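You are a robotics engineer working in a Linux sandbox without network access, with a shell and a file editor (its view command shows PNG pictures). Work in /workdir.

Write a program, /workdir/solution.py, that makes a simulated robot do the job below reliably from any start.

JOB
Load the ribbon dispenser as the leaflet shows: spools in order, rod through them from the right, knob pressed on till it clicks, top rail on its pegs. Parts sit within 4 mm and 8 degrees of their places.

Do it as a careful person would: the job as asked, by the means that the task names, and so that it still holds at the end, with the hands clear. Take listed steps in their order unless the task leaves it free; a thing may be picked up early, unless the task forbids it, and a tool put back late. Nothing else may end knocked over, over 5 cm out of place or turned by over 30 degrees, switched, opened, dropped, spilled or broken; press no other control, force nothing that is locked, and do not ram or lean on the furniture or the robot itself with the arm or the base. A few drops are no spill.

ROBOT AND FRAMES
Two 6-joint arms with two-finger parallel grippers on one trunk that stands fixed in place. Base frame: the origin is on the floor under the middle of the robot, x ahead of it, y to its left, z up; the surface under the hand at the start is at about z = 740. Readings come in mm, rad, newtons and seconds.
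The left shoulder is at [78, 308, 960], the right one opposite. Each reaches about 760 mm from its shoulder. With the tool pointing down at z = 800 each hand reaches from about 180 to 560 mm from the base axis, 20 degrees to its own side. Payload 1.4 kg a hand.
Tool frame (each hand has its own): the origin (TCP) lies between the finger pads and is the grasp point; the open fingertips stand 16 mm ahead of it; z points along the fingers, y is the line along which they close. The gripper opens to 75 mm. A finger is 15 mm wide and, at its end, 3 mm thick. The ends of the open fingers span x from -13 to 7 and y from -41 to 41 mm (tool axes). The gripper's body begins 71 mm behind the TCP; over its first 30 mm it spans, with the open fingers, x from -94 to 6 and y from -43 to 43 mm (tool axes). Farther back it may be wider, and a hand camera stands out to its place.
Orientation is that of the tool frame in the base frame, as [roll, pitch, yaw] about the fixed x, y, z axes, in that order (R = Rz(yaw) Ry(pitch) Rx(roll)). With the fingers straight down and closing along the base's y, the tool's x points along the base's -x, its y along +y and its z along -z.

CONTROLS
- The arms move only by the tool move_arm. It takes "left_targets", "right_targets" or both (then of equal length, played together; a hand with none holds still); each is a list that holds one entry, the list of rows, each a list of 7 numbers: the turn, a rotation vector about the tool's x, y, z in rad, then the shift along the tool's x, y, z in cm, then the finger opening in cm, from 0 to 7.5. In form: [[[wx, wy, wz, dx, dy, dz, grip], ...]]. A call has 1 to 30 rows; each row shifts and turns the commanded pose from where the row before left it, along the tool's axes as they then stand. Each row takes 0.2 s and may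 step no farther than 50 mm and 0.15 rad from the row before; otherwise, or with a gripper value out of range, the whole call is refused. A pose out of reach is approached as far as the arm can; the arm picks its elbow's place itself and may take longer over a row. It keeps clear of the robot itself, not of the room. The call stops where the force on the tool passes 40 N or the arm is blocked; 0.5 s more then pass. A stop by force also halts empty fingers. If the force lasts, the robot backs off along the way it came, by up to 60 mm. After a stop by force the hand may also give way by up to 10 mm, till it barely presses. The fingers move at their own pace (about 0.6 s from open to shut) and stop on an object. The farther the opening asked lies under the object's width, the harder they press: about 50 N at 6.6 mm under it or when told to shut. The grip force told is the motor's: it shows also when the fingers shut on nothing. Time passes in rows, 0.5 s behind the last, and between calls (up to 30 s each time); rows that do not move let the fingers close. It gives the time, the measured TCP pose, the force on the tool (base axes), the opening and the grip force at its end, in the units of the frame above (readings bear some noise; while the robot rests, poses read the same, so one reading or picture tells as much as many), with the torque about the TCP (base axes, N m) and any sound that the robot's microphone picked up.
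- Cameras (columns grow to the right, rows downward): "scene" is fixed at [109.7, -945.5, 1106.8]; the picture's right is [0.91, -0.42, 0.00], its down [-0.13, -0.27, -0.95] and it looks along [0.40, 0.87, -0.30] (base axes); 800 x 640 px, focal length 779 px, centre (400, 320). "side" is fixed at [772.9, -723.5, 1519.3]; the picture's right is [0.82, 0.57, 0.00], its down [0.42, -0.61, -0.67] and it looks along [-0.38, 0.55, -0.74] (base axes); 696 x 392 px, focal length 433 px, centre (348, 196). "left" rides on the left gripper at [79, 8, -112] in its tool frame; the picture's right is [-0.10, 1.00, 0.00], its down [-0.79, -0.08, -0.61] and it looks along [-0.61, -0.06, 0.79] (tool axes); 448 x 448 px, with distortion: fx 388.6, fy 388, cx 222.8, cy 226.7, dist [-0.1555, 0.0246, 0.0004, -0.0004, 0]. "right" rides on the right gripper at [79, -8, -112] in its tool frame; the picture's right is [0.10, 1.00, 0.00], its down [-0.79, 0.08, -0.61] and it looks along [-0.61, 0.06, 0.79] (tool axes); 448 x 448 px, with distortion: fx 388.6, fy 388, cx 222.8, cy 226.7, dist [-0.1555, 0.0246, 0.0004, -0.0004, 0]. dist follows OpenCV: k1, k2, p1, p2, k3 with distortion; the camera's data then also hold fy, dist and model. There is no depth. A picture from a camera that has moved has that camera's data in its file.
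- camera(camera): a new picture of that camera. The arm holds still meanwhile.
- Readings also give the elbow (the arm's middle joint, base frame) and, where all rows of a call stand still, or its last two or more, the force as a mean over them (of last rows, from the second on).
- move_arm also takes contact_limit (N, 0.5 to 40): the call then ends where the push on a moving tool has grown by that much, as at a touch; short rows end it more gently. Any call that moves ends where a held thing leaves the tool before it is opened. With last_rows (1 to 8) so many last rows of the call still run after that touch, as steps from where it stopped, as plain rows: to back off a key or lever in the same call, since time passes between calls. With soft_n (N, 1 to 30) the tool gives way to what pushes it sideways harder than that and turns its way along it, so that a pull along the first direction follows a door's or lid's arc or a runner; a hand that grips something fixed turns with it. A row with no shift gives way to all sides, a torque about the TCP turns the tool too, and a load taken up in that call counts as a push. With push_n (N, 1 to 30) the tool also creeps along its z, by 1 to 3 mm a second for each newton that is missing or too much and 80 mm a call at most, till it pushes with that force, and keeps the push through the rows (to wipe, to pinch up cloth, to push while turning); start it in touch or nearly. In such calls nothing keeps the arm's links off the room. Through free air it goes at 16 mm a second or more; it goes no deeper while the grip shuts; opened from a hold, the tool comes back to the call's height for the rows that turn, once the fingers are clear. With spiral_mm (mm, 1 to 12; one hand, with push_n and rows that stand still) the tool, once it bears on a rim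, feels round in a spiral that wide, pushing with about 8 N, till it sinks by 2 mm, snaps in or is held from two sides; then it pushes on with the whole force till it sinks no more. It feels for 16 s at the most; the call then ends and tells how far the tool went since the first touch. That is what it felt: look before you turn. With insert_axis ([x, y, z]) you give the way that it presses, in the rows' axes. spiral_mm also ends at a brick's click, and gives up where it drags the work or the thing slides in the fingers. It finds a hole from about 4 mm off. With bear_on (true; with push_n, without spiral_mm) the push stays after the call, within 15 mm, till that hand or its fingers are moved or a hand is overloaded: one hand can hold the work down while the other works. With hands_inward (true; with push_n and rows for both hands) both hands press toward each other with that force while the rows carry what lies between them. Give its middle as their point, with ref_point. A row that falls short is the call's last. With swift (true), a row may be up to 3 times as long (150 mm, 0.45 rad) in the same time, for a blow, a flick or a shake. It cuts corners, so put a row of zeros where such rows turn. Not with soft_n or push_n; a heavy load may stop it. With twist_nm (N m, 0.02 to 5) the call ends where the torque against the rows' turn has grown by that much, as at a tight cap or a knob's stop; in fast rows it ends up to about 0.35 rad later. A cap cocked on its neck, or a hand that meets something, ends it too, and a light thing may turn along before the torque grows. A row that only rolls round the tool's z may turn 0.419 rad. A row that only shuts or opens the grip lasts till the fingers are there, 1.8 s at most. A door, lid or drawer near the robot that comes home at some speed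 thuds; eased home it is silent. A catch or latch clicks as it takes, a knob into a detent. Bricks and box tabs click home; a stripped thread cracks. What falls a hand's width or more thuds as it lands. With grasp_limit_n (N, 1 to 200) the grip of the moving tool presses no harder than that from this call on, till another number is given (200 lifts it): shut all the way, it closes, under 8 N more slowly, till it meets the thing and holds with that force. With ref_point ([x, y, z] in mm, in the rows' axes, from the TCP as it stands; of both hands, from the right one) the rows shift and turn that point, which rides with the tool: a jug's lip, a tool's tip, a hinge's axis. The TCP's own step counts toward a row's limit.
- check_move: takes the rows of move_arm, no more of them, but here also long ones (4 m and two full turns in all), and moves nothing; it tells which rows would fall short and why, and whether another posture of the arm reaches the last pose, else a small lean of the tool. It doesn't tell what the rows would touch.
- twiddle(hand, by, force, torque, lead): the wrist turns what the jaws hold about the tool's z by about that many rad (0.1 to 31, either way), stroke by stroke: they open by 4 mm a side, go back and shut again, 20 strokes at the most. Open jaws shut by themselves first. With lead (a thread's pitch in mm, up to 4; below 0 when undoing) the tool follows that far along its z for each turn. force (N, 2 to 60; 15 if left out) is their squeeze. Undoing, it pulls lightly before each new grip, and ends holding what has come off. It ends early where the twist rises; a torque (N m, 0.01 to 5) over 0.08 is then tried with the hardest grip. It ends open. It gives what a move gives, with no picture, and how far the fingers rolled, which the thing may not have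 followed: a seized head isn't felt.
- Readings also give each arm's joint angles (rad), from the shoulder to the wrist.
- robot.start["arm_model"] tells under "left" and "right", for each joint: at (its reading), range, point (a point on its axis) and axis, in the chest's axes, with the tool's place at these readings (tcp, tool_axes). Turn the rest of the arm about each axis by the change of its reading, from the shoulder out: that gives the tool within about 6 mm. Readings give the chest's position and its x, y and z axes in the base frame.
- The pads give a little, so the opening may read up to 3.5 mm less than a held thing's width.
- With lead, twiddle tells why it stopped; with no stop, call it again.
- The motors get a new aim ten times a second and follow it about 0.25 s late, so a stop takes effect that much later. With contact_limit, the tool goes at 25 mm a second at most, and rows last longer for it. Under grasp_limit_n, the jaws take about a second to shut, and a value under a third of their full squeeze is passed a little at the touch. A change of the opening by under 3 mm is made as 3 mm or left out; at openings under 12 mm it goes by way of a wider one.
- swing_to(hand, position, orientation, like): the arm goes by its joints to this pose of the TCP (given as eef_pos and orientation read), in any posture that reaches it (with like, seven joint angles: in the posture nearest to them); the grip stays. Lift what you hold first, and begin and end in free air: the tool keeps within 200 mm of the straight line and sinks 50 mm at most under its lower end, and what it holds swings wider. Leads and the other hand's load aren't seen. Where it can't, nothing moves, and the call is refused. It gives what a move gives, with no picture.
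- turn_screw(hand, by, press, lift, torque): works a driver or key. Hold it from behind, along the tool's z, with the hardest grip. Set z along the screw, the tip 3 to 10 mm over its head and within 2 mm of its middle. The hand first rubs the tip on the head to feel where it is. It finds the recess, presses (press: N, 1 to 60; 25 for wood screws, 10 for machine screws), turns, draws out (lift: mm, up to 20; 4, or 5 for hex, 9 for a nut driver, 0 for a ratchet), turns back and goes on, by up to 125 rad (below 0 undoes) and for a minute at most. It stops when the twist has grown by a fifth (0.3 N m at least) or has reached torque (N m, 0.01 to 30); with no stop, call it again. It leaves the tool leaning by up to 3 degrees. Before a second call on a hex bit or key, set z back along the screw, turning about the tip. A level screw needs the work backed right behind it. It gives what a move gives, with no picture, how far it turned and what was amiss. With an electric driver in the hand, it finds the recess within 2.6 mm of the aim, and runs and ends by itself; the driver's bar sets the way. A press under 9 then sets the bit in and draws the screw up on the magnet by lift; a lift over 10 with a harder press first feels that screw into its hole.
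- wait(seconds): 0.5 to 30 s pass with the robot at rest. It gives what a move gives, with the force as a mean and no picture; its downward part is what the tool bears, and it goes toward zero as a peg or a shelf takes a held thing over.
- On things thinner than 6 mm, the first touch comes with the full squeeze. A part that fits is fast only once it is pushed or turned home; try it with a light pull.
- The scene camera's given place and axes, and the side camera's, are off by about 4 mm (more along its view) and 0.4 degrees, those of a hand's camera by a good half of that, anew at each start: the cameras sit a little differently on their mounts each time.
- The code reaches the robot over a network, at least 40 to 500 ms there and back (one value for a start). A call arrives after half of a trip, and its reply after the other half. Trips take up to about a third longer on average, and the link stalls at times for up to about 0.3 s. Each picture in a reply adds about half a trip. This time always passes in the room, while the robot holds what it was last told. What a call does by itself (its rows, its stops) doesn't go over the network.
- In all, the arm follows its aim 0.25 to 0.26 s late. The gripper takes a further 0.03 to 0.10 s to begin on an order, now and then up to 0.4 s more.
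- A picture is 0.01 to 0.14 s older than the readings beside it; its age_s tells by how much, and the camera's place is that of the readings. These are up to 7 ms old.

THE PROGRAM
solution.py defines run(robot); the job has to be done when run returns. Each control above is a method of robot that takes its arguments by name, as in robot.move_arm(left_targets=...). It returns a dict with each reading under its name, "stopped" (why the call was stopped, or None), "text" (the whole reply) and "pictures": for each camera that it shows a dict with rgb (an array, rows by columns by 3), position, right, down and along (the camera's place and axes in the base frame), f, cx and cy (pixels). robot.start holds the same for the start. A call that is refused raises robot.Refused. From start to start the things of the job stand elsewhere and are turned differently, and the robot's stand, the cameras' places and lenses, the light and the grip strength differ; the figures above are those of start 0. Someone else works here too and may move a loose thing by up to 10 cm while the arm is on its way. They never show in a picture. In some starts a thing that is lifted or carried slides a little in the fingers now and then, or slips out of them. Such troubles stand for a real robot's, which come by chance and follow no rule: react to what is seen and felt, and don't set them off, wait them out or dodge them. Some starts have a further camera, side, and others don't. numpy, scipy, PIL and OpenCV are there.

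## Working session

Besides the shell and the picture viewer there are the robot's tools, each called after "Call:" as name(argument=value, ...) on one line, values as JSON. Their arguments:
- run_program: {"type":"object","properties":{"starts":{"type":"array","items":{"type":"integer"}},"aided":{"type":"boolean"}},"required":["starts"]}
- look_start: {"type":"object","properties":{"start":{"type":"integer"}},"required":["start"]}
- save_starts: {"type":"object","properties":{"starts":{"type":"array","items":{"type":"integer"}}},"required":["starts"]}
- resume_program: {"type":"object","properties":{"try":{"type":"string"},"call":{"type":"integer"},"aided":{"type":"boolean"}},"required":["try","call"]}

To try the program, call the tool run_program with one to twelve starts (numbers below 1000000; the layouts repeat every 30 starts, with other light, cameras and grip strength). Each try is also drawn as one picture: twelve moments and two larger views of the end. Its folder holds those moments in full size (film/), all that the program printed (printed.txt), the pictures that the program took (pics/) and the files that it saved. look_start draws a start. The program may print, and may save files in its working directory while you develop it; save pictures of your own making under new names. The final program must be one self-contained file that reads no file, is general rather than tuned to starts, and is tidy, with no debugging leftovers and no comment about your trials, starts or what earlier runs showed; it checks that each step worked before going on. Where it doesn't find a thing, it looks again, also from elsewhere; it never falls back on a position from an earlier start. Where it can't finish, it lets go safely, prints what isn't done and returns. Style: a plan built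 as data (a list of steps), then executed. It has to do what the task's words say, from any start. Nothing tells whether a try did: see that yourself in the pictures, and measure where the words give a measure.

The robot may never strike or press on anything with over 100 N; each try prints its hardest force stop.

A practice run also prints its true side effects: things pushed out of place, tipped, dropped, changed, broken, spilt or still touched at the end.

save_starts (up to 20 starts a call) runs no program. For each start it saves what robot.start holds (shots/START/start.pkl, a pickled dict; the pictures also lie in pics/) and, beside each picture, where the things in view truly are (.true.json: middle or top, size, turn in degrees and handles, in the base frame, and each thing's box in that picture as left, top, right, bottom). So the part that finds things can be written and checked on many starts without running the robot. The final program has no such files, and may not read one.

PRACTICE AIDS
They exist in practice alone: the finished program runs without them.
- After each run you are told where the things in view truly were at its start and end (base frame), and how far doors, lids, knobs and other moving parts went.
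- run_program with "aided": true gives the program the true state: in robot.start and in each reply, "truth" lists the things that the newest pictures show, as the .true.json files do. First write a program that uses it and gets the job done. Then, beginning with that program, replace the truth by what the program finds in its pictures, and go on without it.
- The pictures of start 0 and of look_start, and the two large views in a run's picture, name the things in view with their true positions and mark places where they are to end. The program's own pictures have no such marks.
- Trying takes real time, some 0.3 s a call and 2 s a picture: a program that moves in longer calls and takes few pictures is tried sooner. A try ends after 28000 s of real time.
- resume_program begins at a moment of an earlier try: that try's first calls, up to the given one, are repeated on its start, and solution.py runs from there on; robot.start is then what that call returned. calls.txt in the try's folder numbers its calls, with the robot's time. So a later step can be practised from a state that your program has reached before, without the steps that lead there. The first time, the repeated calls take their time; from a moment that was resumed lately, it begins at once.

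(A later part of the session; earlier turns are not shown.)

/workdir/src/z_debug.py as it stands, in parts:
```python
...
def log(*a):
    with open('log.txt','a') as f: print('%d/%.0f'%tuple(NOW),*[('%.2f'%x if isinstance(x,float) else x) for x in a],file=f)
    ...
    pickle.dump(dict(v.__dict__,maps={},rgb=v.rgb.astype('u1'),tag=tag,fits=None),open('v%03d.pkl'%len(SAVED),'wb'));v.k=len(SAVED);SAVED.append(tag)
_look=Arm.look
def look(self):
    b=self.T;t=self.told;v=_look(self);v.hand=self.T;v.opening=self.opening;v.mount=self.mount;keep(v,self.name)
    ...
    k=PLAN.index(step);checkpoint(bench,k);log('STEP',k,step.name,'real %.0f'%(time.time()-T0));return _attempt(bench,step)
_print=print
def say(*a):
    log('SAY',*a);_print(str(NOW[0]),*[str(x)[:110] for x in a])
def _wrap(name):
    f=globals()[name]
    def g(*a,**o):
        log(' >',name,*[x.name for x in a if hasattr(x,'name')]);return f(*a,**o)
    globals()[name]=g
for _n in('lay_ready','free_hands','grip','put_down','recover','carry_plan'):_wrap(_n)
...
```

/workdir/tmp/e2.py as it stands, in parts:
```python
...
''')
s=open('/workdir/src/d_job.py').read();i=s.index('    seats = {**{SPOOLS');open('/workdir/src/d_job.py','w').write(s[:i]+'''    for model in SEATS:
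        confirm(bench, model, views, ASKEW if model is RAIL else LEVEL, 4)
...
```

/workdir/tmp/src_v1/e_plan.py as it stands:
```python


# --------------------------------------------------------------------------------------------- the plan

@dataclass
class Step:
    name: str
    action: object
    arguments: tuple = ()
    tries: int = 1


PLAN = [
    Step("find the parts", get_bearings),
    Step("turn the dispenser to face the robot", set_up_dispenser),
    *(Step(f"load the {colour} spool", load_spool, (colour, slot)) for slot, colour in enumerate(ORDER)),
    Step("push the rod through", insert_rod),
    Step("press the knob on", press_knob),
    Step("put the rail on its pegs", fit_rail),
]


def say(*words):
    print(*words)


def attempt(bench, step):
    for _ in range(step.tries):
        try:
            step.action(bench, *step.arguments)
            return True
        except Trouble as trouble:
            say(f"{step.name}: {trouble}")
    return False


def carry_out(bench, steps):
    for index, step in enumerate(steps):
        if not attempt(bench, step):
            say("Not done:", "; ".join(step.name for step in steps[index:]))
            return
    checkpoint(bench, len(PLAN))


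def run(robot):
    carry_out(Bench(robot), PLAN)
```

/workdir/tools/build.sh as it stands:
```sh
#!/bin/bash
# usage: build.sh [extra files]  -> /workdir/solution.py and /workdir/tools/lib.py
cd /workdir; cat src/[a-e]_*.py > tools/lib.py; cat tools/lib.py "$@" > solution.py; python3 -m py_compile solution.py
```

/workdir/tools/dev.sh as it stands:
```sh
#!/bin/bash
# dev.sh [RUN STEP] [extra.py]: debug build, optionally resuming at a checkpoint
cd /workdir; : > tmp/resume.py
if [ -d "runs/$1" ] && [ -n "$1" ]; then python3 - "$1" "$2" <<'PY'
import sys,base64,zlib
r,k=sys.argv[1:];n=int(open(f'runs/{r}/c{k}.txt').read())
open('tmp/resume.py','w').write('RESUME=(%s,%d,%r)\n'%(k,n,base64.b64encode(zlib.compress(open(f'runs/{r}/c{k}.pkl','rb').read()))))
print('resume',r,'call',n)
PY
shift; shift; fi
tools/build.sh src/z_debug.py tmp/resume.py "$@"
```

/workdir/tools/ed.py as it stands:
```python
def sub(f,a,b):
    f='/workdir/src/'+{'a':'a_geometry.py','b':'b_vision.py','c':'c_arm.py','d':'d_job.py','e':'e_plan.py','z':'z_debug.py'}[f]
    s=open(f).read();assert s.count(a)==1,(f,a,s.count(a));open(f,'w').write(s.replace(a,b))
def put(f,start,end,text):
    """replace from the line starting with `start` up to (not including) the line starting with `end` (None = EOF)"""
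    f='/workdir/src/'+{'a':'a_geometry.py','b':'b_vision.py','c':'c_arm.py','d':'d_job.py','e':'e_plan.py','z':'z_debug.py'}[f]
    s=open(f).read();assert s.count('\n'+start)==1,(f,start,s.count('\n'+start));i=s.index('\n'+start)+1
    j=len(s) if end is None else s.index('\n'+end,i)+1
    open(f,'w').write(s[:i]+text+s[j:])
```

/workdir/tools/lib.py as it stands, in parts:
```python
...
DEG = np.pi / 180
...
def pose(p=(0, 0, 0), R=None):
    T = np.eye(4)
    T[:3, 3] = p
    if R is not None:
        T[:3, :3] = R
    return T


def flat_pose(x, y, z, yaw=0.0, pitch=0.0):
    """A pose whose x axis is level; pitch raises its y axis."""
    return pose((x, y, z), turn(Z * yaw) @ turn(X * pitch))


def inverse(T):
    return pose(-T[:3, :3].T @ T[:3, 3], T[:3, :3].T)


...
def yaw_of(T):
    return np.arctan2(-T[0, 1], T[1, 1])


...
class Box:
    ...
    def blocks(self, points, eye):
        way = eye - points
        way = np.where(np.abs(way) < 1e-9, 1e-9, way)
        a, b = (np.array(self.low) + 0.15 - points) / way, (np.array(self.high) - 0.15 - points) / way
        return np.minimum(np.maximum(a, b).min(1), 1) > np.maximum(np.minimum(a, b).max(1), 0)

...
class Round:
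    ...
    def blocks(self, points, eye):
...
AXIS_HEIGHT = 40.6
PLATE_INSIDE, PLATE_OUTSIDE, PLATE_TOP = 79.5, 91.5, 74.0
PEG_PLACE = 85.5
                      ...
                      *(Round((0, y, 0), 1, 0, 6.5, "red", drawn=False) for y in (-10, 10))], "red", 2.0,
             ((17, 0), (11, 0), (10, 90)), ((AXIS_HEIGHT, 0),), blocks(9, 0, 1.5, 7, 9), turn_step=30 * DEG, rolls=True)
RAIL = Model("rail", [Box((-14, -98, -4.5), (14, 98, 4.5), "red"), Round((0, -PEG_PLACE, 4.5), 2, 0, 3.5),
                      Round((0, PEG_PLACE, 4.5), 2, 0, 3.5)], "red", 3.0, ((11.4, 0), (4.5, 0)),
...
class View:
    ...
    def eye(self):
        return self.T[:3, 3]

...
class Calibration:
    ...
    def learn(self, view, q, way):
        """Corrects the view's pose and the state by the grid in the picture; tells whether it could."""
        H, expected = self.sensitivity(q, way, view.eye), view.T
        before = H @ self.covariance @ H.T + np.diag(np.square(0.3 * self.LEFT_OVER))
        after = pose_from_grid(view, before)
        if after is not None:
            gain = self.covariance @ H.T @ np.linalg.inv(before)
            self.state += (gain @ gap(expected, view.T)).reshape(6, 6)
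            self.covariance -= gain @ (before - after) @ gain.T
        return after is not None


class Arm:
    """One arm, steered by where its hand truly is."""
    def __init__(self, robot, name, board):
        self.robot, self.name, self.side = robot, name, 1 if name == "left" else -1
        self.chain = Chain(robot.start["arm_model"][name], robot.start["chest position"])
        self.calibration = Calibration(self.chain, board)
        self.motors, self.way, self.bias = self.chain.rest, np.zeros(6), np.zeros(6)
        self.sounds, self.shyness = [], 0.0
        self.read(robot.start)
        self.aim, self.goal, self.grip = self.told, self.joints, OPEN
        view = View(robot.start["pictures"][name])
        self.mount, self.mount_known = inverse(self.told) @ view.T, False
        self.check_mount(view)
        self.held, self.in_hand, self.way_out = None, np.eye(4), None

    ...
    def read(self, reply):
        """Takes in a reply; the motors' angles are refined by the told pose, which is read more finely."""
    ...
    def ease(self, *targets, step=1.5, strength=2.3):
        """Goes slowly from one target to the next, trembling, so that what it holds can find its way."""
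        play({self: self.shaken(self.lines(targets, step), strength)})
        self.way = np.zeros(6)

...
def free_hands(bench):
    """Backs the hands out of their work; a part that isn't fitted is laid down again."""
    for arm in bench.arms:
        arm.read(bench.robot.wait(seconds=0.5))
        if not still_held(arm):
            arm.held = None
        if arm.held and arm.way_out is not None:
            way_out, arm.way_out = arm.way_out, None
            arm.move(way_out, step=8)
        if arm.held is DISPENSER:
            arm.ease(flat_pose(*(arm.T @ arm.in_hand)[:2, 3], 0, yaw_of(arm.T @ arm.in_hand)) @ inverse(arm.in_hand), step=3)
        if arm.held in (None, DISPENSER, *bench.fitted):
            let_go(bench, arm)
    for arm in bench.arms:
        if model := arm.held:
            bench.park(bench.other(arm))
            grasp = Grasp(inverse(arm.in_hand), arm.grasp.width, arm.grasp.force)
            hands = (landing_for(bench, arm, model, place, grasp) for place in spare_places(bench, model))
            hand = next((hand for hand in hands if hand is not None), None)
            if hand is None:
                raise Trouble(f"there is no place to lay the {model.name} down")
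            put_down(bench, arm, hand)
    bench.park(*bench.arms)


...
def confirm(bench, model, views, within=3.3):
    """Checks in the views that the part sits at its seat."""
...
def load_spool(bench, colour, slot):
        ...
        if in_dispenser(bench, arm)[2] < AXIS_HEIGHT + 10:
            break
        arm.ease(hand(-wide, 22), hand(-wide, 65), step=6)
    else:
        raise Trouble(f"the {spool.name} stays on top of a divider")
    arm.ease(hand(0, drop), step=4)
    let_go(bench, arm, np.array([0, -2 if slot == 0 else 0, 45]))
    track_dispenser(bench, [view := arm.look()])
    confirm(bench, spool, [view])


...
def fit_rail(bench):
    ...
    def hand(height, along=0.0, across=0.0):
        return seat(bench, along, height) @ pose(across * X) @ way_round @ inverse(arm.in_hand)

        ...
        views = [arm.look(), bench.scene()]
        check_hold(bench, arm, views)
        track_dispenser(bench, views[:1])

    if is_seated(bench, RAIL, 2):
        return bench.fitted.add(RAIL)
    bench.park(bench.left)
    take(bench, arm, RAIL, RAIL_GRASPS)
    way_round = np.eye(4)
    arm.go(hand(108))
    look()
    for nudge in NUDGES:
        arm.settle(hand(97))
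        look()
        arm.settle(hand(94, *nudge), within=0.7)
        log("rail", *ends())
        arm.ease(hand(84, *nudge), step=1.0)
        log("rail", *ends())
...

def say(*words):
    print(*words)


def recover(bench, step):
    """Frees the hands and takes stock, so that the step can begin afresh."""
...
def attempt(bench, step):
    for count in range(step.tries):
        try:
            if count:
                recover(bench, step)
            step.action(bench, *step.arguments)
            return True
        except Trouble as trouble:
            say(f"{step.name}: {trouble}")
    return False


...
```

```bash
cd /workdir/tools; cat > /tmp/e1.py <<'E'
from ed import *
import re
f='/workdir/src/d_job.py';s=open(f).read()
s=re.sub(r'\n +log\(.*','',s);open(f,'w').write(s)
sub('d','confirm(bench, spool, [view])','confirm(bench, spool, [view], 4.5)')
sub('d','''            arm.ease(flat_pose(*(arm.T @ arm.in_hand)[:2, 3], 0, yaw_of(arm.T @ arm.in_hand)) @ inverse(arm.in_hand), step=3)
''','''            D = arm.T @ arm.in_hand
            arm.ease(flat_pose(*D[:2, 3], 0, yaw_of(D)) @ inverse(arm.in_hand), step=3)
''')
sub('d',"pose(across * X) @ way_round @ inverse","pose(across * X) @ inverse")
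sub('d',"    way_round = np.eye(4)\n","")
sub('b','''((AXIS_HEIGHT, 0),), blocks(9, 0, 1.5, 7, 9), turn_step=30 * DEG, rolls=True)''','''((AXIS_HEIGHT, 0),), blocks(9, 0, 1.5, 7, 9),
             turn_step=30 * DEG, rolls=True)''')
sub('b','PLATE_INSIDE, PLATE_OUTSIDE, PLATE_TOP = 79.5, 91.5, 74.0','PLATE_INSIDE, PLATE_OUTSIDE = 79.5, 91.5')
sub('e','''def say(*words):
    print(*words)


''','')
f='/workdir/src/e_plan.py';s=open(f).read().replace('say(','print(');open(f,'w').write(s)
sub('z','''_print=print
def say(*a):
    log('SAY',*a);_print(str(NOW[0]),*[str(x)[:110] for x in a])
''','''_print=print
def print(*a,**o):
    if o:return _print(*a,**o)
    log('SAY',*a);_print(str(NOW[0]),*[str(x)[:110] for x in a])
_in=in_dispenser
def in_dispenser(b,arm,y=0.0):
    p=_in(b,arm,y);log('  at',arm.held and arm.held.name,y,p,arm.force);return p
''')
E
PYTHONPATH=.:$PYTHONPATH python3 /tmp/e1.py && ./build.sh; awk 'length>120{print FILENAME": "FNR": "length}' ../src/[a-e]*.py; python3 -m pyflakes lib.py 2>&1 | head; python3 - <<'E'
import ast,re
s=open('lib.py').read();t=ast.parse(s)
names=set()
for n in ast.walk(t):
    if isinstance(n,(ast.FunctionDef,ast.ClassDef)):names.add(n.name)
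    if isinstance(n,ast.Name) and isinstance(n.ctx,ast.Store):names.add(n.id)
    if isinstance(n,ast.Attribute) and isinstance(n.ctx,ast.Store):names.add(n.attr)
    if isinstance(n,ast.arg):names.add(n.arg)
    if isinstance(n,ast.alias):names.add(n.asname or n.name)
print([n for n in names if len(re.findall(r'\b'+n+r'\b',s))<2])
E
grep -n "on_grid\|\.force\b\|arm.grasp\|self.grasp" lib.py
```

```text
../src/exp_base.py: 6: 171
../src/exp_base.py: 18: 126
python3.13: No module named pyflakes
['run', 'on_grid']
901:        self.opening, self.force, self.elbow = value["grip_width"], np.array(value["force"]), value["elbow"]
933:        view.on_grid = self.calibration.learn(view, self.joints, self.way)
1420:    arm.set_grip(0, grasp_limit_n=grasp.force)
1423:    arm.held, arm.grasp = model, grasp
1427:    return arm.held is not None and arm.opening > arm.grasp.width - 6
1539:            grasp = Grasp(inverse(arm.in_hand), arm.grasp.width, arm.grasp.force)
```

```bash
cd /workdir/tools; cat > /tmp/e1.py <<'E'
from ed import *
sub('c','self.opening, self.force, self.elbow = value["grip_width"], np.array(value["force"]), value["elbow"]','self.opening, self.elbow = value["grip_width"], value["elbow"]')
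sub('c','view.on_grid = self.calibration.learn(','self.calibration.learn(')
sub('c','''by the grid in the picture; tells whether it could."""''','''by the grid in the picture, if enough of it shows."""''')
sub('c','''        return after is not None
''','')
sub('c','self.held, self.in_hand, self.way_out = None, np.eye(4), None','self.held, self.grasp, self.in_hand, self.way_out = None, None, np.eye(4), None')
sub('z','''_look=Arm.look
''','''_read=Arm.read
def read(self,r):_read(self,r);self.force=np.array(r[self.name+'_force'])
Arm.read=read
_pfg=pose_from_grid
def pose_from_grid(v,c):
    r=_pfg(v,c);v.on_grid=r is not None;return r
_look=Arm.look
''')
sub('e','''        except Trouble as trouble:
            print(f"{step.name}: {trouble}")''','''        except (Trouble, np.linalg.LinAlgError) as trouble:
            print(f"{step.name}: {trouble}")''')
E
PYTHONPATH=.:$PYTHONPATH python3 /tmp/e1.py && ./build.sh && python3 fake.py 9 23 && ./dev.sh
```

```text
9 t 485 cpu 9 fitted 9 D [-100.   60.] 0 near 50 push the rod 
23 t 513 cpu 11 fitted 9 D [ 35. -30.] 0 near 50 push the rod 
```

Call:
run_program(starts=[71,72,73,74,76,77,78,79,81,99,203,233])

```text
start 71: the program ran to its end; ended at 875 s after 314 calls; force stops 0; side effects: none; picture: runs/033_start71/film.png
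truly, at the start (base frame, mm): ribbon dispenser middle [502.0, -17.0, 789.0], turned -8.0 degrees; red satin spool middle [527.0, 264.0, 774.0], turned -30.0 degrees; black satin spool middle [437.0, 208.0, 774.0], turned -30.0 degrees; pink satin spool middle [527.0, 152.0, 774.0], turned -29.0 degrees; green satin spool middle [526.0, 320.0, 774.0], turned -30.0 degrees; white satin spool middle [437.0, 264.0, 774.0], turned -30.0 degrees; blue satin spool middle [527.0, 208.0, 774.0], turned -30.0 degrees; spool rod middle [544.0, -255.0, 766.0], turned -179.0 degrees; red top rail middle [334.0, -256.0, 757.0], turned -90.0 degrees; red end knob middle [337.0, 184.0, 763.0], turned -91.0 degrees; grey project board middle [433.0, -15.0, 753.0], turned -90.0 degrees; yellow satin spool middle [436.0, 320.0, 774.0], turned -30.0 degrees
truly, at the end (base frame, mm): ribbon dispenser middle [405.0, -48.0, 789.0], turned -90.0 degrees; red satin spool middle [405.0, 20.0, 786.0], turned 0.0 degrees; black satin spool middle [405.0, -7.0, 786.0], turned 0.0 degrees; pink satin spool middle [405.0, -34.0, 786.0], turned -180.0 degrees; green satin spool middle [405.0, -61.0, 786.0], turned -180.0 degrees; white satin spool middle [405.0, -88.0, 786.0], turned 0.0 degrees; blue satin spool middle [405.0, -115.0, 786.0], turned 0.0 degrees; spool rod middle [405.0, -51.0, 786.0], turned -180.0 degrees; red top rail middle [406.0, -48.0, 824.0], turned -90.0 degrees; red end knob middle [404.0, 57.0, 786.0], turned 180.0 degrees; yellow satin spool middle [437.0, 320.0, 774.0], turned 2.0 degrees; grey basket middle [660.0, -600.0, 780.0], turned 180.0 degrees; grey project board middle [433.0, -15.0, 753.0], turned -90.0 degrees; red t-shirt middle [669.0, -603.0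, 776.0], its own corners (two of the hem, then the upper outer ends) [[665.0, -524.0, 745.0], [673.0, -596.0, 745.0], [571.0, -652.0, 745.0], [746.0, -548.0, 745.0]], the middle of its top edge [647.0, -687.0, 749.0], 20% lying open

start 72: the program ran to its end; ended at 760 s after 298 calls; force stops 0; side effects: none; picture: runs/033_start72/film.png
truly, at the start (base frame, mm): ribbon dispenser middle [520.0, -64.0, 789.0], turned -22.0 degrees; red satin spool middle [578.0, 229.0, 774.0], turned -63.0 degrees; black satin spool middle [486.0, 176.0, 774.0], turned -62.0 degrees; pink satin spool middle [575.0, 118.0, 774.0], turned -61.0 degrees; green satin spool middle [579.0, 285.0, 774.0], turned -64.0 degrees; white satin spool middle [488.0, 232.0, 774.0], turned -63.0 degrees; blue satin spool middle [576.0, 174.0, 774.0], turned -62.0 degrees; spool rod middle [578.0, -290.0, 766.0], turned 179.0 degrees; red top rail middle [369.0, -284.0, 757.0], turned -92.0 degrees; red end knob middle [386.0, 156.0, 763.0], turned -92.0 degrees; grey project board middle [475.0, -47.0, 753.0], turned -92.0 degrees; yellow satin spool middle [489.0, 288.0, 774.0], turned -64.0 degrees
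truly, at the end (base frame, mm): ribbon dispenser middle [387.0, -63.0, 789.0], turned -92.0 degrees; red satin spool middle [389.0, 6.0, 786.0], turned 178.0 degrees; black satin spool middle [388.0, -22.0, 786.0], turned -2.0 degrees; pink satin spool middle [387.0, -48.0, 786.0], turned 178.0 degrees; green satin spool middle [386.0, -77.0, 786.0], turned 178.0 degrees; white satin spool middle [385.0, -103.0, 786.0], turned 178.0 degrees; blue satin spool middle [384.0, -129.0, 786.0], turned 178.0 degrees; spool rod middle [387.0, -65.0, 786.0], turned -2.0 degrees; red top rail middle [386.0, -63.0, 824.0], turned -92.0 degrees; red end knob middle [390.0, 43.0, 786.0], turned 178.0 degrees; yellow satin spool middle [489.0, 288.0, 774.0], turned -2.0 degrees

start 73: the program ran to its end; ended at 956 s after 375 calls; force stops 0; side effects: none; picture: runs/033_start73/film.png
truly, at the start (base frame, mm): ribbon dispenser middle [370.0, -186.0, 789.0], turned -7.0 degrees; red satin spool middle [540.0, 95.0, 774.0], turned -169.0 degrees; black satin spool middle [451.0, 38.0, 774.0], turned -169.0 degrees; pink satin spool middle [541.0, -17.0, 774.0], turned -169.0 degrees; green satin spool middle [539.0, 151.0, 774.0], turned -169.0 degrees; white satin spool middle [450.0, 94.0, 774.0], turned -169.0 degrees; blue satin spool middle [541.0, 39.0, 774.0], turned -169.0 degrees; spool rod middle [561.0, -423.0, 766.0], turned -179.0 degrees; red top rail middle [351.0, -426.0, 757.0], turned -89.0 degrees; red end knob middle [351.0, 14.0, 763.0], turned -88.0 degrees; grey project board middle [448.0, -185.0, 753.0], turned -89.0 degrees; yellow satin spool middle [449.0, 150.0, 774.0], turned -169.0 degrees
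truly, at the end (base frame, mm): ribbon dispenser middle [348.0, -127.0, 789.0], turned -90.0 degrees; red satin spool middle [348.0, -60.0, 786.0], turned 0.0 degrees; black satin spool middle [348.0, -86.0, 786.0], turned 0.0 degrees; pink satin spool middle [348.0, -114.0, 786.0], turned -180.0 degrees; green satin spool middle [348.0, -140.0, 786.0], turned 0.0 degrees; white satin spool middle [349.0, -167.0, 786.0], turned 0.0 degrees; blue satin spool middle [349.0, -194.0, 786.0], turned -180.0 degrees; spool rod middle [348.0, -130.0, 786.0], turned -180.0 degrees; red top rail middle [349.0, -127.0, 824.0], turned -90.0 degrees; red end knob middle [347.0, -22.0, 786.0], turned 178.0 degrees; yellow satin spool middle [449.0, 150.0, 774.0], turned 0.0 degrees; grey project board middle [448.0, -185.0, 753.0], turned -89.0 degrees
204 push the rod through: the right hand can't reach far enough

start 74: the program ran to its end; ended at 835 s after 326 calls; force stops 0; side effects: none; picture: runs/033_start74/film.png
truly, at the start (base frame, mm): ribbon dispenser middle [437.0, -48.0, 789.0], turned -101.0 degrees; red satin spool middle [465.0, 225.0, 774.0], turned -38.0 degrees; black satin spool middle [376.0, 167.0, 774.0], turned -38.0 degrees; pink satin spool middle [467.0, 113.0, 774.0], turned -37.0 degrees; green satin spool middle [464.0, 281.0, 774.0], turned -39.0 degrees; white satin spool middle [375.0, 223.0, 774.0], turned -38.0 degrees; blue satin spool middle [466.0, 169.0, 774.0], turned -38.0 degrees; spool rod middle [489.0, -294.0, 766.0], turned -179.0 degrees; red top rail middle [279.0, -298.0, 757.0], turned -89.0 degrees; red end knob middle [277.0, 142.0, 763.0], turned -90.0 degrees; yellow satin spool middle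 [374.0, 279.0, 774.0], turned -39.0 degrees; grey project board middle [375.0, -56.0, 753.0], turned -89.0 degrees; ribbon dispenser leaflet middle [711.0, 13.0, 873.0], turned -102.0 degrees
truly, at the end (base frame, mm): ribbon dispenser middle [365.0, -88.0, 789.0], turned -89.0 degrees; red satin spool middle [364.0, -20.0, 786.0], turned 1.0 degrees; black satin spool middle [365.0, -47.0, 786.0], turned 1.0 degrees; pink satin spool middle [365.0, -74.0, 786.0], turned 1.0 degrees; green satin spool middle [366.0, -102.0, 786.0], turned -179.0 degrees; white satin spool middle [366.0, -128.0, 786.0], turned -179.0 degrees; blue satin spool middle [367.0, -155.0, 786.0], turned 1.0 degrees; spool rod middle [366.0, -90.0, 786.0], turned 1.0 degrees; red top rail middle [365.0, -88.0, 824.0], turned -89.0 degrees; red end knob middle [363.0, 18.0, 786.0], turned 1.0 degrees; yellow satin spool middle [374.0, 279.0, 774.0], turned 3.0 degrees; grey project board middle [375.0, -56.0, 753.0], turned -89.0 degrees; grey basket middle [610.0, -650.0, 780.0], turned 180.0 degrees; red t-shirt middle [619.0, -653.0, 776.0], its own corners (two of the hem, then the upper outer ends) [[615.0, -574.0, 745.0], [623.0, -646.0, 745.0], [521.0, -702.0, 745.0], [696.0, -598.0, 745.0]], the middle of its top edge [597.0, -737.0, 749.0], 20% lying open
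152 load the white spool: the white spool doesn't sit in its place

start 76: the program ran to its end; ended at 874 s after 318 calls; force stops 0; side effects: none; picture: runs/033_start76/film.png
truly, at the start (base frame, mm): ribbon dispenser middle [334.0, -227.0, 789.0], turned 154.0 degrees; red satin spool middle [506.0, 84.0, 774.0], turned -174.0 degrees; black satin spool middle [415.0, 29.0, 774.0], turned -174.0 degrees; pink satin spool middle [505.0, -28.0, 774.0], turned -174.0 degrees; green satin spool middle [506.0, 140.0, 774.0], turned -174.0 degrees; white satin spool middle [416.0, 85.0, 774.0], turned -174.0 degrees; blue satin spool middle [505.0, 28.0, 774.0], turned -174.0 degrees; spool rod middle [516.0, -435.0, 766.0], turned 180.0 degrees; red top rail middle [306.0, -433.0, 757.0], turned -91.0 degrees; red end knob middle [315.0, 7.0, 763.0], turned -89.0 degrees; grey project board middle [408.0, -194.0, 753.0], turned -91.0 degrees; yellow satin spool middle [416.0, 141.0, 774.0], turned -174.0 degrees; ribbon dispenser leaflet middle [717.0, -164.0, 873.0], turned -91.0 degrees
truly, at the end (base frame, mm): ribbon dispenser middle [385.0, -121.0, 789.0], turned -90.0 degrees; red satin spool middle [386.0, -53.0, 786.0], turned 0.0 degrees; black satin spool middle [386.0, -80.0, 786.0], turned 0.0 degrees; pink satin spool middle [385.0, -107.0, 786.0], turned 0.0 degrees; green satin spool middle [385.0, -135.0, 786.0], turned 180.0 degrees; white satin spool middle [385.0, -162.0, 786.0], turned 0.0 degrees; blue satin spool middle [385.0, -190.0, 786.0], turned 0.0 degrees; spool rod middle [385.0, -123.0, 786.0], turned 0.0 degrees; red top rail middle [385.0, -122.0, 824.0], turned -91.0 degrees; red end knob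 middle [386.0, -15.0, 786.0], turned 0.0 degrees; yellow satin spool middle [416.0, 141.0, 774.0], turned -1.0 degrees; grey project board middle [408.0, -194.0, 753.0], turned -91.0 degrees

start 77: the program ran to its end; ended at 833 s after 296 calls; force stops 0; side effects: none; picture: runs/033_start77/film.png
truly, at the start (base frame, mm): ribbon dispenser middle [437.0, -39.0, 789.0], turned 42.0 degrees; red satin spool middle [487.0, 250.0, 774.0], turned -37.0 degrees; black satin spool middle [394.0, 199.0, 774.0], turned -36.0 degrees; pink satin spool middle [481.0, 138.0, 774.0], turned -36.0 degrees; green satin spool middle [490.0, 306.0, 774.0], turned -37.0 degrees; white satin spool middle [397.0, 255.0, 774.0], turned -37.0 degrees; blue satin spool middle [484.0, 194.0, 774.0], turned -36.0 degrees; spool rod middle [473.0, -269.0, 766.0], turned 177.0 degrees; red top rail middle [264.0, -257.0, 757.0], turned -93.0 degrees; red end knob middle [293.0, 182.0, 763.0], turned -94.0 degrees; yellow satin spool middle [400.0, 311.0, 774.0], turned -37.0 degrees; grey project board middle [377.0, -23.0, 753.0], turned -93.0 degrees; ribbon dispenser leaflet middle [694.0, 62.0, 873.0], turned -91.0 degrees
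truly, at the end (base frame, mm): ribbon dispenser middle [411.0, -56.0, 789.0], turned -93.0 degrees; red satin spool middle [415.0, 12.0, 786.0], turned -3.0 degrees; black satin spool middle [414.0, -15.0, 786.0], turned -3.0 degrees; pink satin spool middle [412.0, -42.0, 786.0], turned -3.0 degrees; green satin spool middle [410.0, -70.0, 786.0], turned -3.0 degrees; white satin spool middle [409.0, -96.0, 786.0], turned -3.0 degrees; blue satin spool middle [407.0, -123.0, 786.0], turned 177.0 degrees; spool rod middle [411.0, -59.0, 786.0], turned -3.0 degrees; red top rail middle [412.0, -57.0, 824.0], turned -93.0 degrees; red end knob middle [417.0, 49.0, 786.0], turned -3.0 degrees; yellow satin spool middle [400.0, 311.0, 774.0], turned 176.0 degrees; grey basket middle [610.0, -600.0, 780.0], turned 180.0 degrees; red t-shirt middle [619.0, -603.0, 776.0], its own corners (two of the hem, then the upper outer ends) [[615.0, -524.0, 745.0], [623.0, -596.0, 745.0], [521.0, -652.0, 745.0], [696.0, -548.0, 745.0]], the middle of its top edge [597.0, -687.0, 749.0], 20% lying open; grey project board middle [377.0, -23.0, 753.0], turned -93.0 degrees

start 78: the program ran to its end; ended at 908 s after 351 calls; force stops 0; side effects: none; picture: runs/033_start78/film.png
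truly, at the start (base frame, mm): ribbon dispenser middle [322.0, -120.0, 789.0], turned 74.0 degrees; red satin spool middle [480.0, 161.0, 774.0], turned -170.0 degrees; black satin spool middle [389.0, 108.0, 774.0], turned -170.0 degrees; pink satin spool middle [477.0, 49.0, 774.0], turned -170.0 degrees; green satin spool middle [482.0, 217.0, 774.0], turned -170.0 degrees; white satin spool middle [390.0, 164.0, 774.0], turned -170.0 degrees; blue satin spool middle [478.0, 105.0, 774.0], turned -170.0 degrees; spool rod middle [480.0, -358.0, 766.0], turned 179.0 degrees; red top rail middle [271.0, -352.0, 757.0], turned -92.0 degrees; red end knob middle [288.0, 88.0, 763.0], turned -91.0 degrees; yellow satin spool middle [392.0, 220.0, 774.0], turned -170.0 degrees; grey project board middle [377.0, -115.0, 753.0], turned -92.0 degrees; ribbon dispenser leaflet middle [671.0, -115.0, 873.0], turned -88.0 degrees
truly, at the end (base frame, mm): ribbon dispenser middle [369.0, -92.0, 789.0], turned -92.0 degrees; red satin spool middle [371.0, -24.0, 786.0], turned 178.0 degrees; black satin spool middle [371.0, -51.0, 786.0], turned -2.0 degrees; pink satin spool middle [370.0, -78.0, 786.0], turned 178.0 degrees; green satin spool middle [369.0, -106.0, 786.0], turned -3.0 degrees; white satin spool middle [368.0, -131.0, 786.0], turned -2.0 degrees; blue satin spool middle [367.0, -159.0, 786.0], turned 178.0 degrees; spool rod middle [369.0, -94.0, 786.0], turned 178.0 degrees; red top rail middle [370.0, -91.0, 824.0], turned -92.0 degrees; red end knob middle [372.0, 14.0, 786.0], turned 178.0 degrees; yellow satin spool middle [392.0, 219.0, 774.0], turned -169.0 degrees; grey project board middle [377.0, -115.0, 753.0], turned -92.0 degrees

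start 79: the program ran to its end; ended at 919 s after 321 calls; force stops 0; side effects: none; picture: runs/033_start79/film.png
truly, at the start (base frame, mm): ribbon dispenser middle [351.0, -105.0, 789.0], turned -56.0 degrees; red satin spool middle [476.0, 174.0, 774.0], turned -164.0 degrees; black satin spool middle [386.0, 118.0, 774.0], turned -164.0 degrees; pink satin spool middle [476.0, 62.0, 774.0], turned -164.0 degrees; green satin spool middle [476.0, 230.0, 774.0], turned -164.0 degrees; white satin spool middle [386.0, 174.0, 774.0], turned -164.0 degrees; blue satin spool middle [476.0, 118.0, 774.0], turned -164.0 degrees; spool rod middle [490.0, -345.0, 766.0], turned -180.0 degrees; red top rail middle [280.0, -344.0, 757.0], turned -90.0 degrees; red end knob middle [286.0, 96.0, 763.0], turned -90.0 degrees; grey project board middle [380.0, -105.0, 753.0], turned -90.0 degrees; yellow satin spool middle [386.0, 230.0, 774.0], turned -164.0 degrees; ribbon dispenser leaflet middle [685.0, -40.0, 873.0], turned -94.0 degrees
truly, at the end (base frame, mm): ribbon dispenser middle [372.0, -97.0, 789.0], turned -88.0 degrees; red satin spool middle [370.0, -29.0, 786.0], turned 2.0 degrees; black satin spool middle [371.0, -56.0, 786.0], turned 2.0 degrees; pink satin spool middle [372.0, -82.0, 786.0], turned 2.0 degrees; green satin spool middle [373.0, -109.0, 786.0], turned 2.0 degrees; white satin spool middle [373.0, -136.0, 786.0], turned 2.0 degrees; blue satin spool middle [374.0, -163.0, 786.0], turned -178.0 degrees; spool rod middle [372.0, -100.0, 786.0], turned -178.0 degrees; red top rail middle [372.0, -96.0, 824.0], turned -88.0 degrees; red end knob middle [369.0, 8.0, 786.0], turned 2.0 degrees; yellow satin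 spool middle [386.0, 230.0, 774.0], turned -13.0 degrees; grey project board middle [381.0, -105.0, 753.0], turned -90.0 degrees

start 81: the program ran to its end; ended at 962 s after 349 calls; force stops 0; side effects: none; picture: runs/033_start81/film.png
truly, at the start (base frame, mm): ribbon dispenser middle [471.0, -53.0, 789.0], turned -109.0 degrees; red satin spool middle [565.0, 271.0, 774.0], turned -166.0 degrees; black satin spool middle [476.0, 214.0, 774.0], turned -166.0 degrees; pink satin spool middle [566.0, 159.0, 774.0], turned -166.0 degrees; green satin spool middle [565.0, 327.0, 774.0], turned -166.0 degrees; white satin spool middle [475.0, 270.0, 774.0], turned -166.0 degrees; blue satin spool middle [566.0, 215.0, 774.0], turned -166.0 degrees; spool rod middle [584.0, -248.0, 766.0], turned -179.0 degrees; red top rail middle [374.0, -250.0, 757.0], turned -90.0 degrees; red end knob middle [376.0, 190.0, 763.0], turned -89.0 degrees; grey project board middle [472.0, -9.0, 753.0], turned -90.0 degrees; yellow satin spool middle [475.0, 326.0, 774.0], turned -166.0 degrees
truly, at the end (base frame, mm): ribbon dispenser middle [417.0, -25.0, 789.0], turned -90.0 degrees; red satin spool middle [417.0, 44.0, 786.0], turned 0.0 degrees; black satin spool middle [417.0, 17.0, 786.0], turned 0.0 degrees; pink satin spool middle [417.0, -11.0, 786.0], turned 0.0 degrees; green satin spool middle [417.0, -37.0, 786.0], turned -180.0 degrees; white satin spool middle [417.0, -64.0, 786.0], turned -180.0 degrees; blue satin spool middle [418.0, -92.0, 786.0], turned -180.0 degrees; spool rod middle [417.0, -27.0, 786.0], turned 0.0 degrees; red top rail middle [418.0, -24.0, 824.0], turned -90.0 degrees; red end knob middle [417.0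, 81.0, 786.0], turned 0.0 degrees; yellow satin spool middle [475.0, 326.0, 774.0], turned 0.0 degrees
197 push the rod through: the fingers don't get round the rod

start 99: the program ran to its end; ended at 1101 s after 426 calls; force stops 0; side effects: none; picture: runs/033_start99/film.png
truly, at the start (base frame, mm): ribbon dispenser middle [468.0, -220.0, 789.0], turned -171.0 degrees; red satin spool middle [518.0, 72.0, 774.0], turned -77.0 degrees; black satin spool middle [429.0, 14.0, 774.0], turned -76.0 degrees; pink satin spool middle [520.0, -40.0, 774.0], turned -75.0 degrees; green satin spool middle [516.0, 128.0, 774.0], turned -78.0 degrees; white satin spool middle [428.0, 70.0, 774.0], turned -77.0 degrees; blue satin spool middle [519.0, 16.0, 774.0], turned -76.0 degrees; spool rod middle [543.0, -447.0, 766.0], turned -179.0 degrees; red top rail middle [333.0, -451.0, 757.0], turned -89.0 degrees; red end knob middle [329.0, -11.0, 763.0], turned -89.0 degrees; grey project board middle [428.0, -209.0, 753.0], turned -89.0 degrees; yellow satin spool middle [426.0, 126.0, 774.0], turned -78.0 degrees
truly, at the end (base frame, mm): ribbon dispenser middle [341.0, -151.0, 789.0], turned -89.0 degrees; red satin spool middle [340.0, -83.0, 786.0], turned 1.0 degrees; black satin spool middle [340.0, -109.0, 786.0], turned -179.0 degrees; pink satin spool middle [340.0, -138.0, 786.0], turned -179.0 degrees; green satin spool middle [341.0, -165.0, 786.0], turned 1.0 degrees; white satin spool middle [341.0, -191.0, 786.0], turned 1.0 degrees; blue satin spool middle [341.0, -218.0, 786.0], turned 1.0 degrees; spool rod middle [341.0, -154.0, 786.0], turned 1.0 degrees; red top rail middle [341.0, -151.0, 824.0], turned 90.0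 degrees; red end knob middle [339.0, -46.0, 786.0], turned 1.0 degrees; yellow satin spool middle [426.0, 126.0, 774.0], turned -1.0 degrees; grey project board middle [428.0, -209.0, 753.0], turned -89.0 degrees
101 load the pink spool: stopped in row 8 (left hand): the held thing left the tool; the commanded pose is now the
240 load the blue spool: stopped in row 12 (left hand): the held thing left the tool; the commanded pose is now th

start 203: the program ran to its end; ended at 918 s after 346 calls; force stops 0; side effects: none; picture: runs/033_start203/film.png
truly, at the start (base frame, mm): ribbon dispenser middle [350.0, -146.0, 789.0], turned -85.0 degrees; red satin spool middle [404.0, 231.0, 774.0], turned 82.0 degrees; black satin spool middle [315.0, 174.0, 774.0], turned 73.0 degrees; pink satin spool middle [405.0, 119.0, 774.0], turned 66.0 degrees; green satin spool middle [403.0, 287.0, 774.0], turned 90.0 degrees; white satin spool middle [314.0, 230.0, 774.0], turned 81.0 degrees; blue satin spool middle [405.0, 175.0, 774.0], turned 74.0 degrees; spool rod middle [425.0, -288.0, 766.0], turned -179.0 degrees; red top rail middle [215.0, -291.0, 757.0], turned -89.0 degrees; red end knob middle [215.0, 149.0, 763.0], turned -90.0 degrees; grey project board middle [312.0, -49.0, 753.0], turned -89.0 degrees; yellow satin spool middle [313.0, 286.0, 774.0], turned 89.0 degrees; ribbon dispenser leaflet middle [616.0, -27.0, 873.0], turned -92.0 degrees
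truly, at the end (base frame, mm): ribbon dispenser middle [349.0, -82.0, 789.0], turned -89.0 degrees; red satin spool middle [348.0, -13.0, 786.0], turned 1.0 degrees; black satin spool middle [349.0, -40.0, 786.0], turned 1.0 degrees; pink satin spool middle [349.0, -67.0, 786.0], turned 1.0 degrees; green satin spool middle [349.0, -96.0, 786.0], turned 1.0 degrees; white satin spool middle [350.0, -121.0, 786.0], turned -179.0 degrees; blue satin spool middle [351.0, -150.0, 786.0], turned 1.0 degrees; spool rod middle [349.0, -84.0, 786.0], turned 1.0 degrees; red top rail middle [350.0, -81.0, 824.0], turned -89.0 degrees; red end knob middle [348.0, 24.0, 786.0], turned 1.0 degrees; yellow satin spool middle [314.0, 285.0, 774.0], turned 1.0 degrees; grey basket middle [560.0, -650.0, 780.0], turned 180.0 degrees; red t-shirt middle [569.0, -653.0, 776.0], its own corners (two of the hem, then the upper outer ends) [[565.0, -574.0, 745.0], [573.0, -646.0, 745.0], [471.0, -702.0, 745.0], [646.0, -598.0, 745.0]], the middle of its top edge [547.0, -737.0, 749.0], 20% lying open; grey project board middle [312.0, -50.0, 753.0], turned -89.0 degrees

start 233: the program ran to its end; ended at 1087 s after 400 calls; force stops 0; side effects: none; picture: runs/033_start233/film.png
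truly, at the start (base frame, mm): ribbon dispenser middle [350.0, -146.0, 789.0], turned -85.0 degrees; red satin spool middle [404.0, 231.0, 774.0], turned 82.0 degrees; black satin spool middle [315.0, 174.0, 774.0], turned 73.0 degrees; pink satin spool middle [405.0, 119.0, 774.0], turned 66.0 degrees; green satin spool middle [403.0, 287.0, 774.0], turned 90.0 degrees; white satin spool middle [314.0, 230.0, 774.0], turned 81.0 degrees; blue satin spool middle [405.0, 175.0, 774.0], turned 74.0 degrees; spool rod middle [425.0, -288.0, 766.0], turned -179.0 degrees; red top rail middle [215.0, -290.0, 757.0], turned -89.0 degrees; red end knob middle [215.0, 150.0, 763.0], turned -90.0 degrees; grey project board middle [312.0, -49.0, 753.0], turned -89.0 degrees; yellow satin spool middle [313.0, 286.0, 774.0], turned 90.0 degrees; ribbon dispenser leaflet middle [616.0, -27.0, 873.0], turned -92.0 degrees
truly, at the end (base frame, mm): ribbon dispenser middle [342.0, -65.0, 789.0], turned -81.0 degrees; red satin spool middle [331.0, 3.0, 786.0], turned 9.0 degrees; black satin spool middle [335.0, -24.0, 786.0], turned 9.0 degrees; pink satin spool middle [340.0, -51.0, 786.0], turned 9.0 degrees; green satin spool middle [344.0, -79.0, 786.0], turned 9.0 degrees; white satin spool middle [349.0, -105.0, 786.0], turned 9.0 degrees; blue satin spool middle [353.0, -131.0, 786.0], turned 9.0 degrees; spool rod middle [342.0, -67.0, 786.0], turned 9.0 degrees; red top rail middle [342.0, -65.0, 824.0], turned -81.0 degrees; red end knob middle [325.0, 39.0, 786.0], turned 9.0 degrees; yellow satin spool middle [313.0, 286.0, 774.0], turned -179.0 degrees; grey basket middle [560.0, -650.0, 780.0], turned -180.0 degrees; red t-shirt middle [570.0, -653.0, 776.0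], its own corners (two of the hem, then the upper outer ends) [[565.0, -574.0, 745.0], [573.0, -646.0, 745.0], [471.0, -702.0, 745.0], [646.0, -598.0, 745.0]], the middle of its top edge [547.0, -737.0, 749.0], 20% lying open; grey project board middle [312.0, -49.0, 753.0], turned -89.0 degrees
305 put the rail on its pegs: the fingers don't get round the rail
```

```bash
cd /workdir; cp solution.py tmp/solution_033_debug.py; cp tools/lib.py tmp/solution_033_clean.py; for s in 73 74 81 233; do echo == $s; grep -m1 "SAY" -B9 runs/033_start$s/log.txt | cut -c1-170; done
```

```text
== 73
188/524 STEP 9 lay the knob ready real 975
188/524 STEP 10 push the rod through real 975
192/537  look 38 right True [-3.3  0.9 -1.   0.   0.1 -0.2] creep 1.4 at [  96. -341.   98.] grip 72.80
192/537   fit rod [ 0.5  0.  -0.   0.  -0.  -0.3] sup 0.73 merit 0.65 n 77
192/537  > grip right rod
197/548  look 39 right True [-2.3  2.2  0.7 -0.1 -0.1  0. ] creep 0.5 at [ 105. -339.   28.] grip 49.60
197/548   fit rod [-0.5  0.2  0.  -0.  -0.   0.5] sup 0.71 merit 0.55 n 82
204/571  look 40 right True [-2.1  1.4  3.2 -0.3 -0.6  0. ] creep 4.4 at [ 101. -336.   23.] grip 49.60
204/571   fit rod [ 0.2 -0.9  0.  -0.  -0.   0.5] sup 0.66 merit 0.53 n 80
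204/571 SAY push the rod through: the right hand can't reach far enough
== 74
142/391  look 31 left True [-0.3 -0.5  0.1  0.   0.   0. ] creep 1.1 at [-11. -73. 112.] grip 49.30
142/391   fit white spool [-0.  -0.1 -0.4  0.  -0.  -0.1] sup 0.92 merit 0.21 n 146
142/391   fit dispenser [ 0.2  0.1 -0.1  0.1 -0.  -0. ] sup 0.89 merit 0.53 n 108
142/391   fit dispenser [ 0.2  0.1 -0.1  0.1 -0.  -0. ] sup 0.89 merit 0.53 n 108
147/417   at white spool 0.00 [ -0.5  -43.1   44.92] [ 1.1 -1.2  0.1]
152/428  look 32 left True [-0.2  1.5 -0.1  0.2  0.1  0.1] creep 1.6 at [-13. -68.  88.] grip 65.20
152/428   fit dispenser [-0.1 -0.6 -0.2  0.2 -0.1  0. ] sup 0.97 merit 0.54 n 113
152/428   fit dispenser [-0.1 -0.6 -0.2  0.2 -0.1  0. ] sup 0.97 merit 0.54 n 113
152/428   fit white spool [ 0.4  2.4 -0.1 -0.  -0.   2. ] sup 0.53 merit 0.30 n 94
152/428 SAY load the white spool: the white spool doesn't sit in its place
== 81
178/533  look 37 right True [-0.5  0.4  0.  -0.1 -0.  -0. ] creep 0.8 at [  95. -340.   96.] grip 72.60
178/533   fit rod [ 0.1 -0.1 -0.   0.  -0.  -0.1] sup 0.75 merit 0.69 n 81
178/533  > grip right rod
186/559  look 38 right True [-1.9  0.2 -0.6  0.1  0.  -0.1] creep 0.2 at [ 105. -340.   21.] grip 49.70
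186/559   fit rod [-0.2  0.3  0.  -0.1  0.   0.1] sup 0.76 merit 0.66 n 83
190/569  look 39 right True [-1.7  1.2 -2.1  0.1  0.2  0.1] creep 2.4 at [ 108. -340.   25.] grip 49.70
190/569   fit rod [-0.1  0.1  0.  -0.  -0.   0.1] sup 0.70 merit 0.61 n 84
197/592  look 40 right True [-0.1 -0.6  0.4  0.1 -0.2 -0.1] creep 0.7 at [ 108. -340.   24.] grip 49.70
197/592   fit rod [-0.1 -0.   0.  -0.  -0.   0.1] sup 0.74 merit 0.64 n 84
197/592 SAY push the rod through: the fingers don't get round the rod
== 233
287/806  look 60 right True [ 0.2 -0.3  0.  -0.   0.1 -0. ] creep 0.2 at [ -31. -226.   82.] grip 74.90
287/806   fit rail [-2.3  0.2 -3.6 -0.5 -1.8  0.2] sup 1.00 merit 0.95 n 183
287/806  > grip right rail
291/815  look 61 right True [-0.4  0.4  0.1 -0.   0.   0. ] creep 0.5 at [ -31. -225.   16.] grip 55.90
291/815   fit rail [-0.1  1.2  0.1 -0.   0.  -0. ] sup 1.00 merit 0.88 n 110
298/838  look 62 right True [ 0.2 -0.5  0.2 -0.1  0.  -0.1] creep 0.0 at [ -31. -225.   16.] grip 55.90
298/838   fit rail [-0.   0.2  0.1 -0.   0.   0. ] sup 1.00 merit 0.91 n 109
305/861  look 63 right True [ 0.   0.   0.3 -0.1 -0.   0.1] creep 0.0 at [ -30. -224.   16.] grip 55.90
305/861   fit rail [ 0.  -0.1  0.1 -0.   0.  -0. ] sup 0.98 merit 0.87 n 113
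305/861 SAY put the rail on its pegs: the fingers don't get round the rail
```

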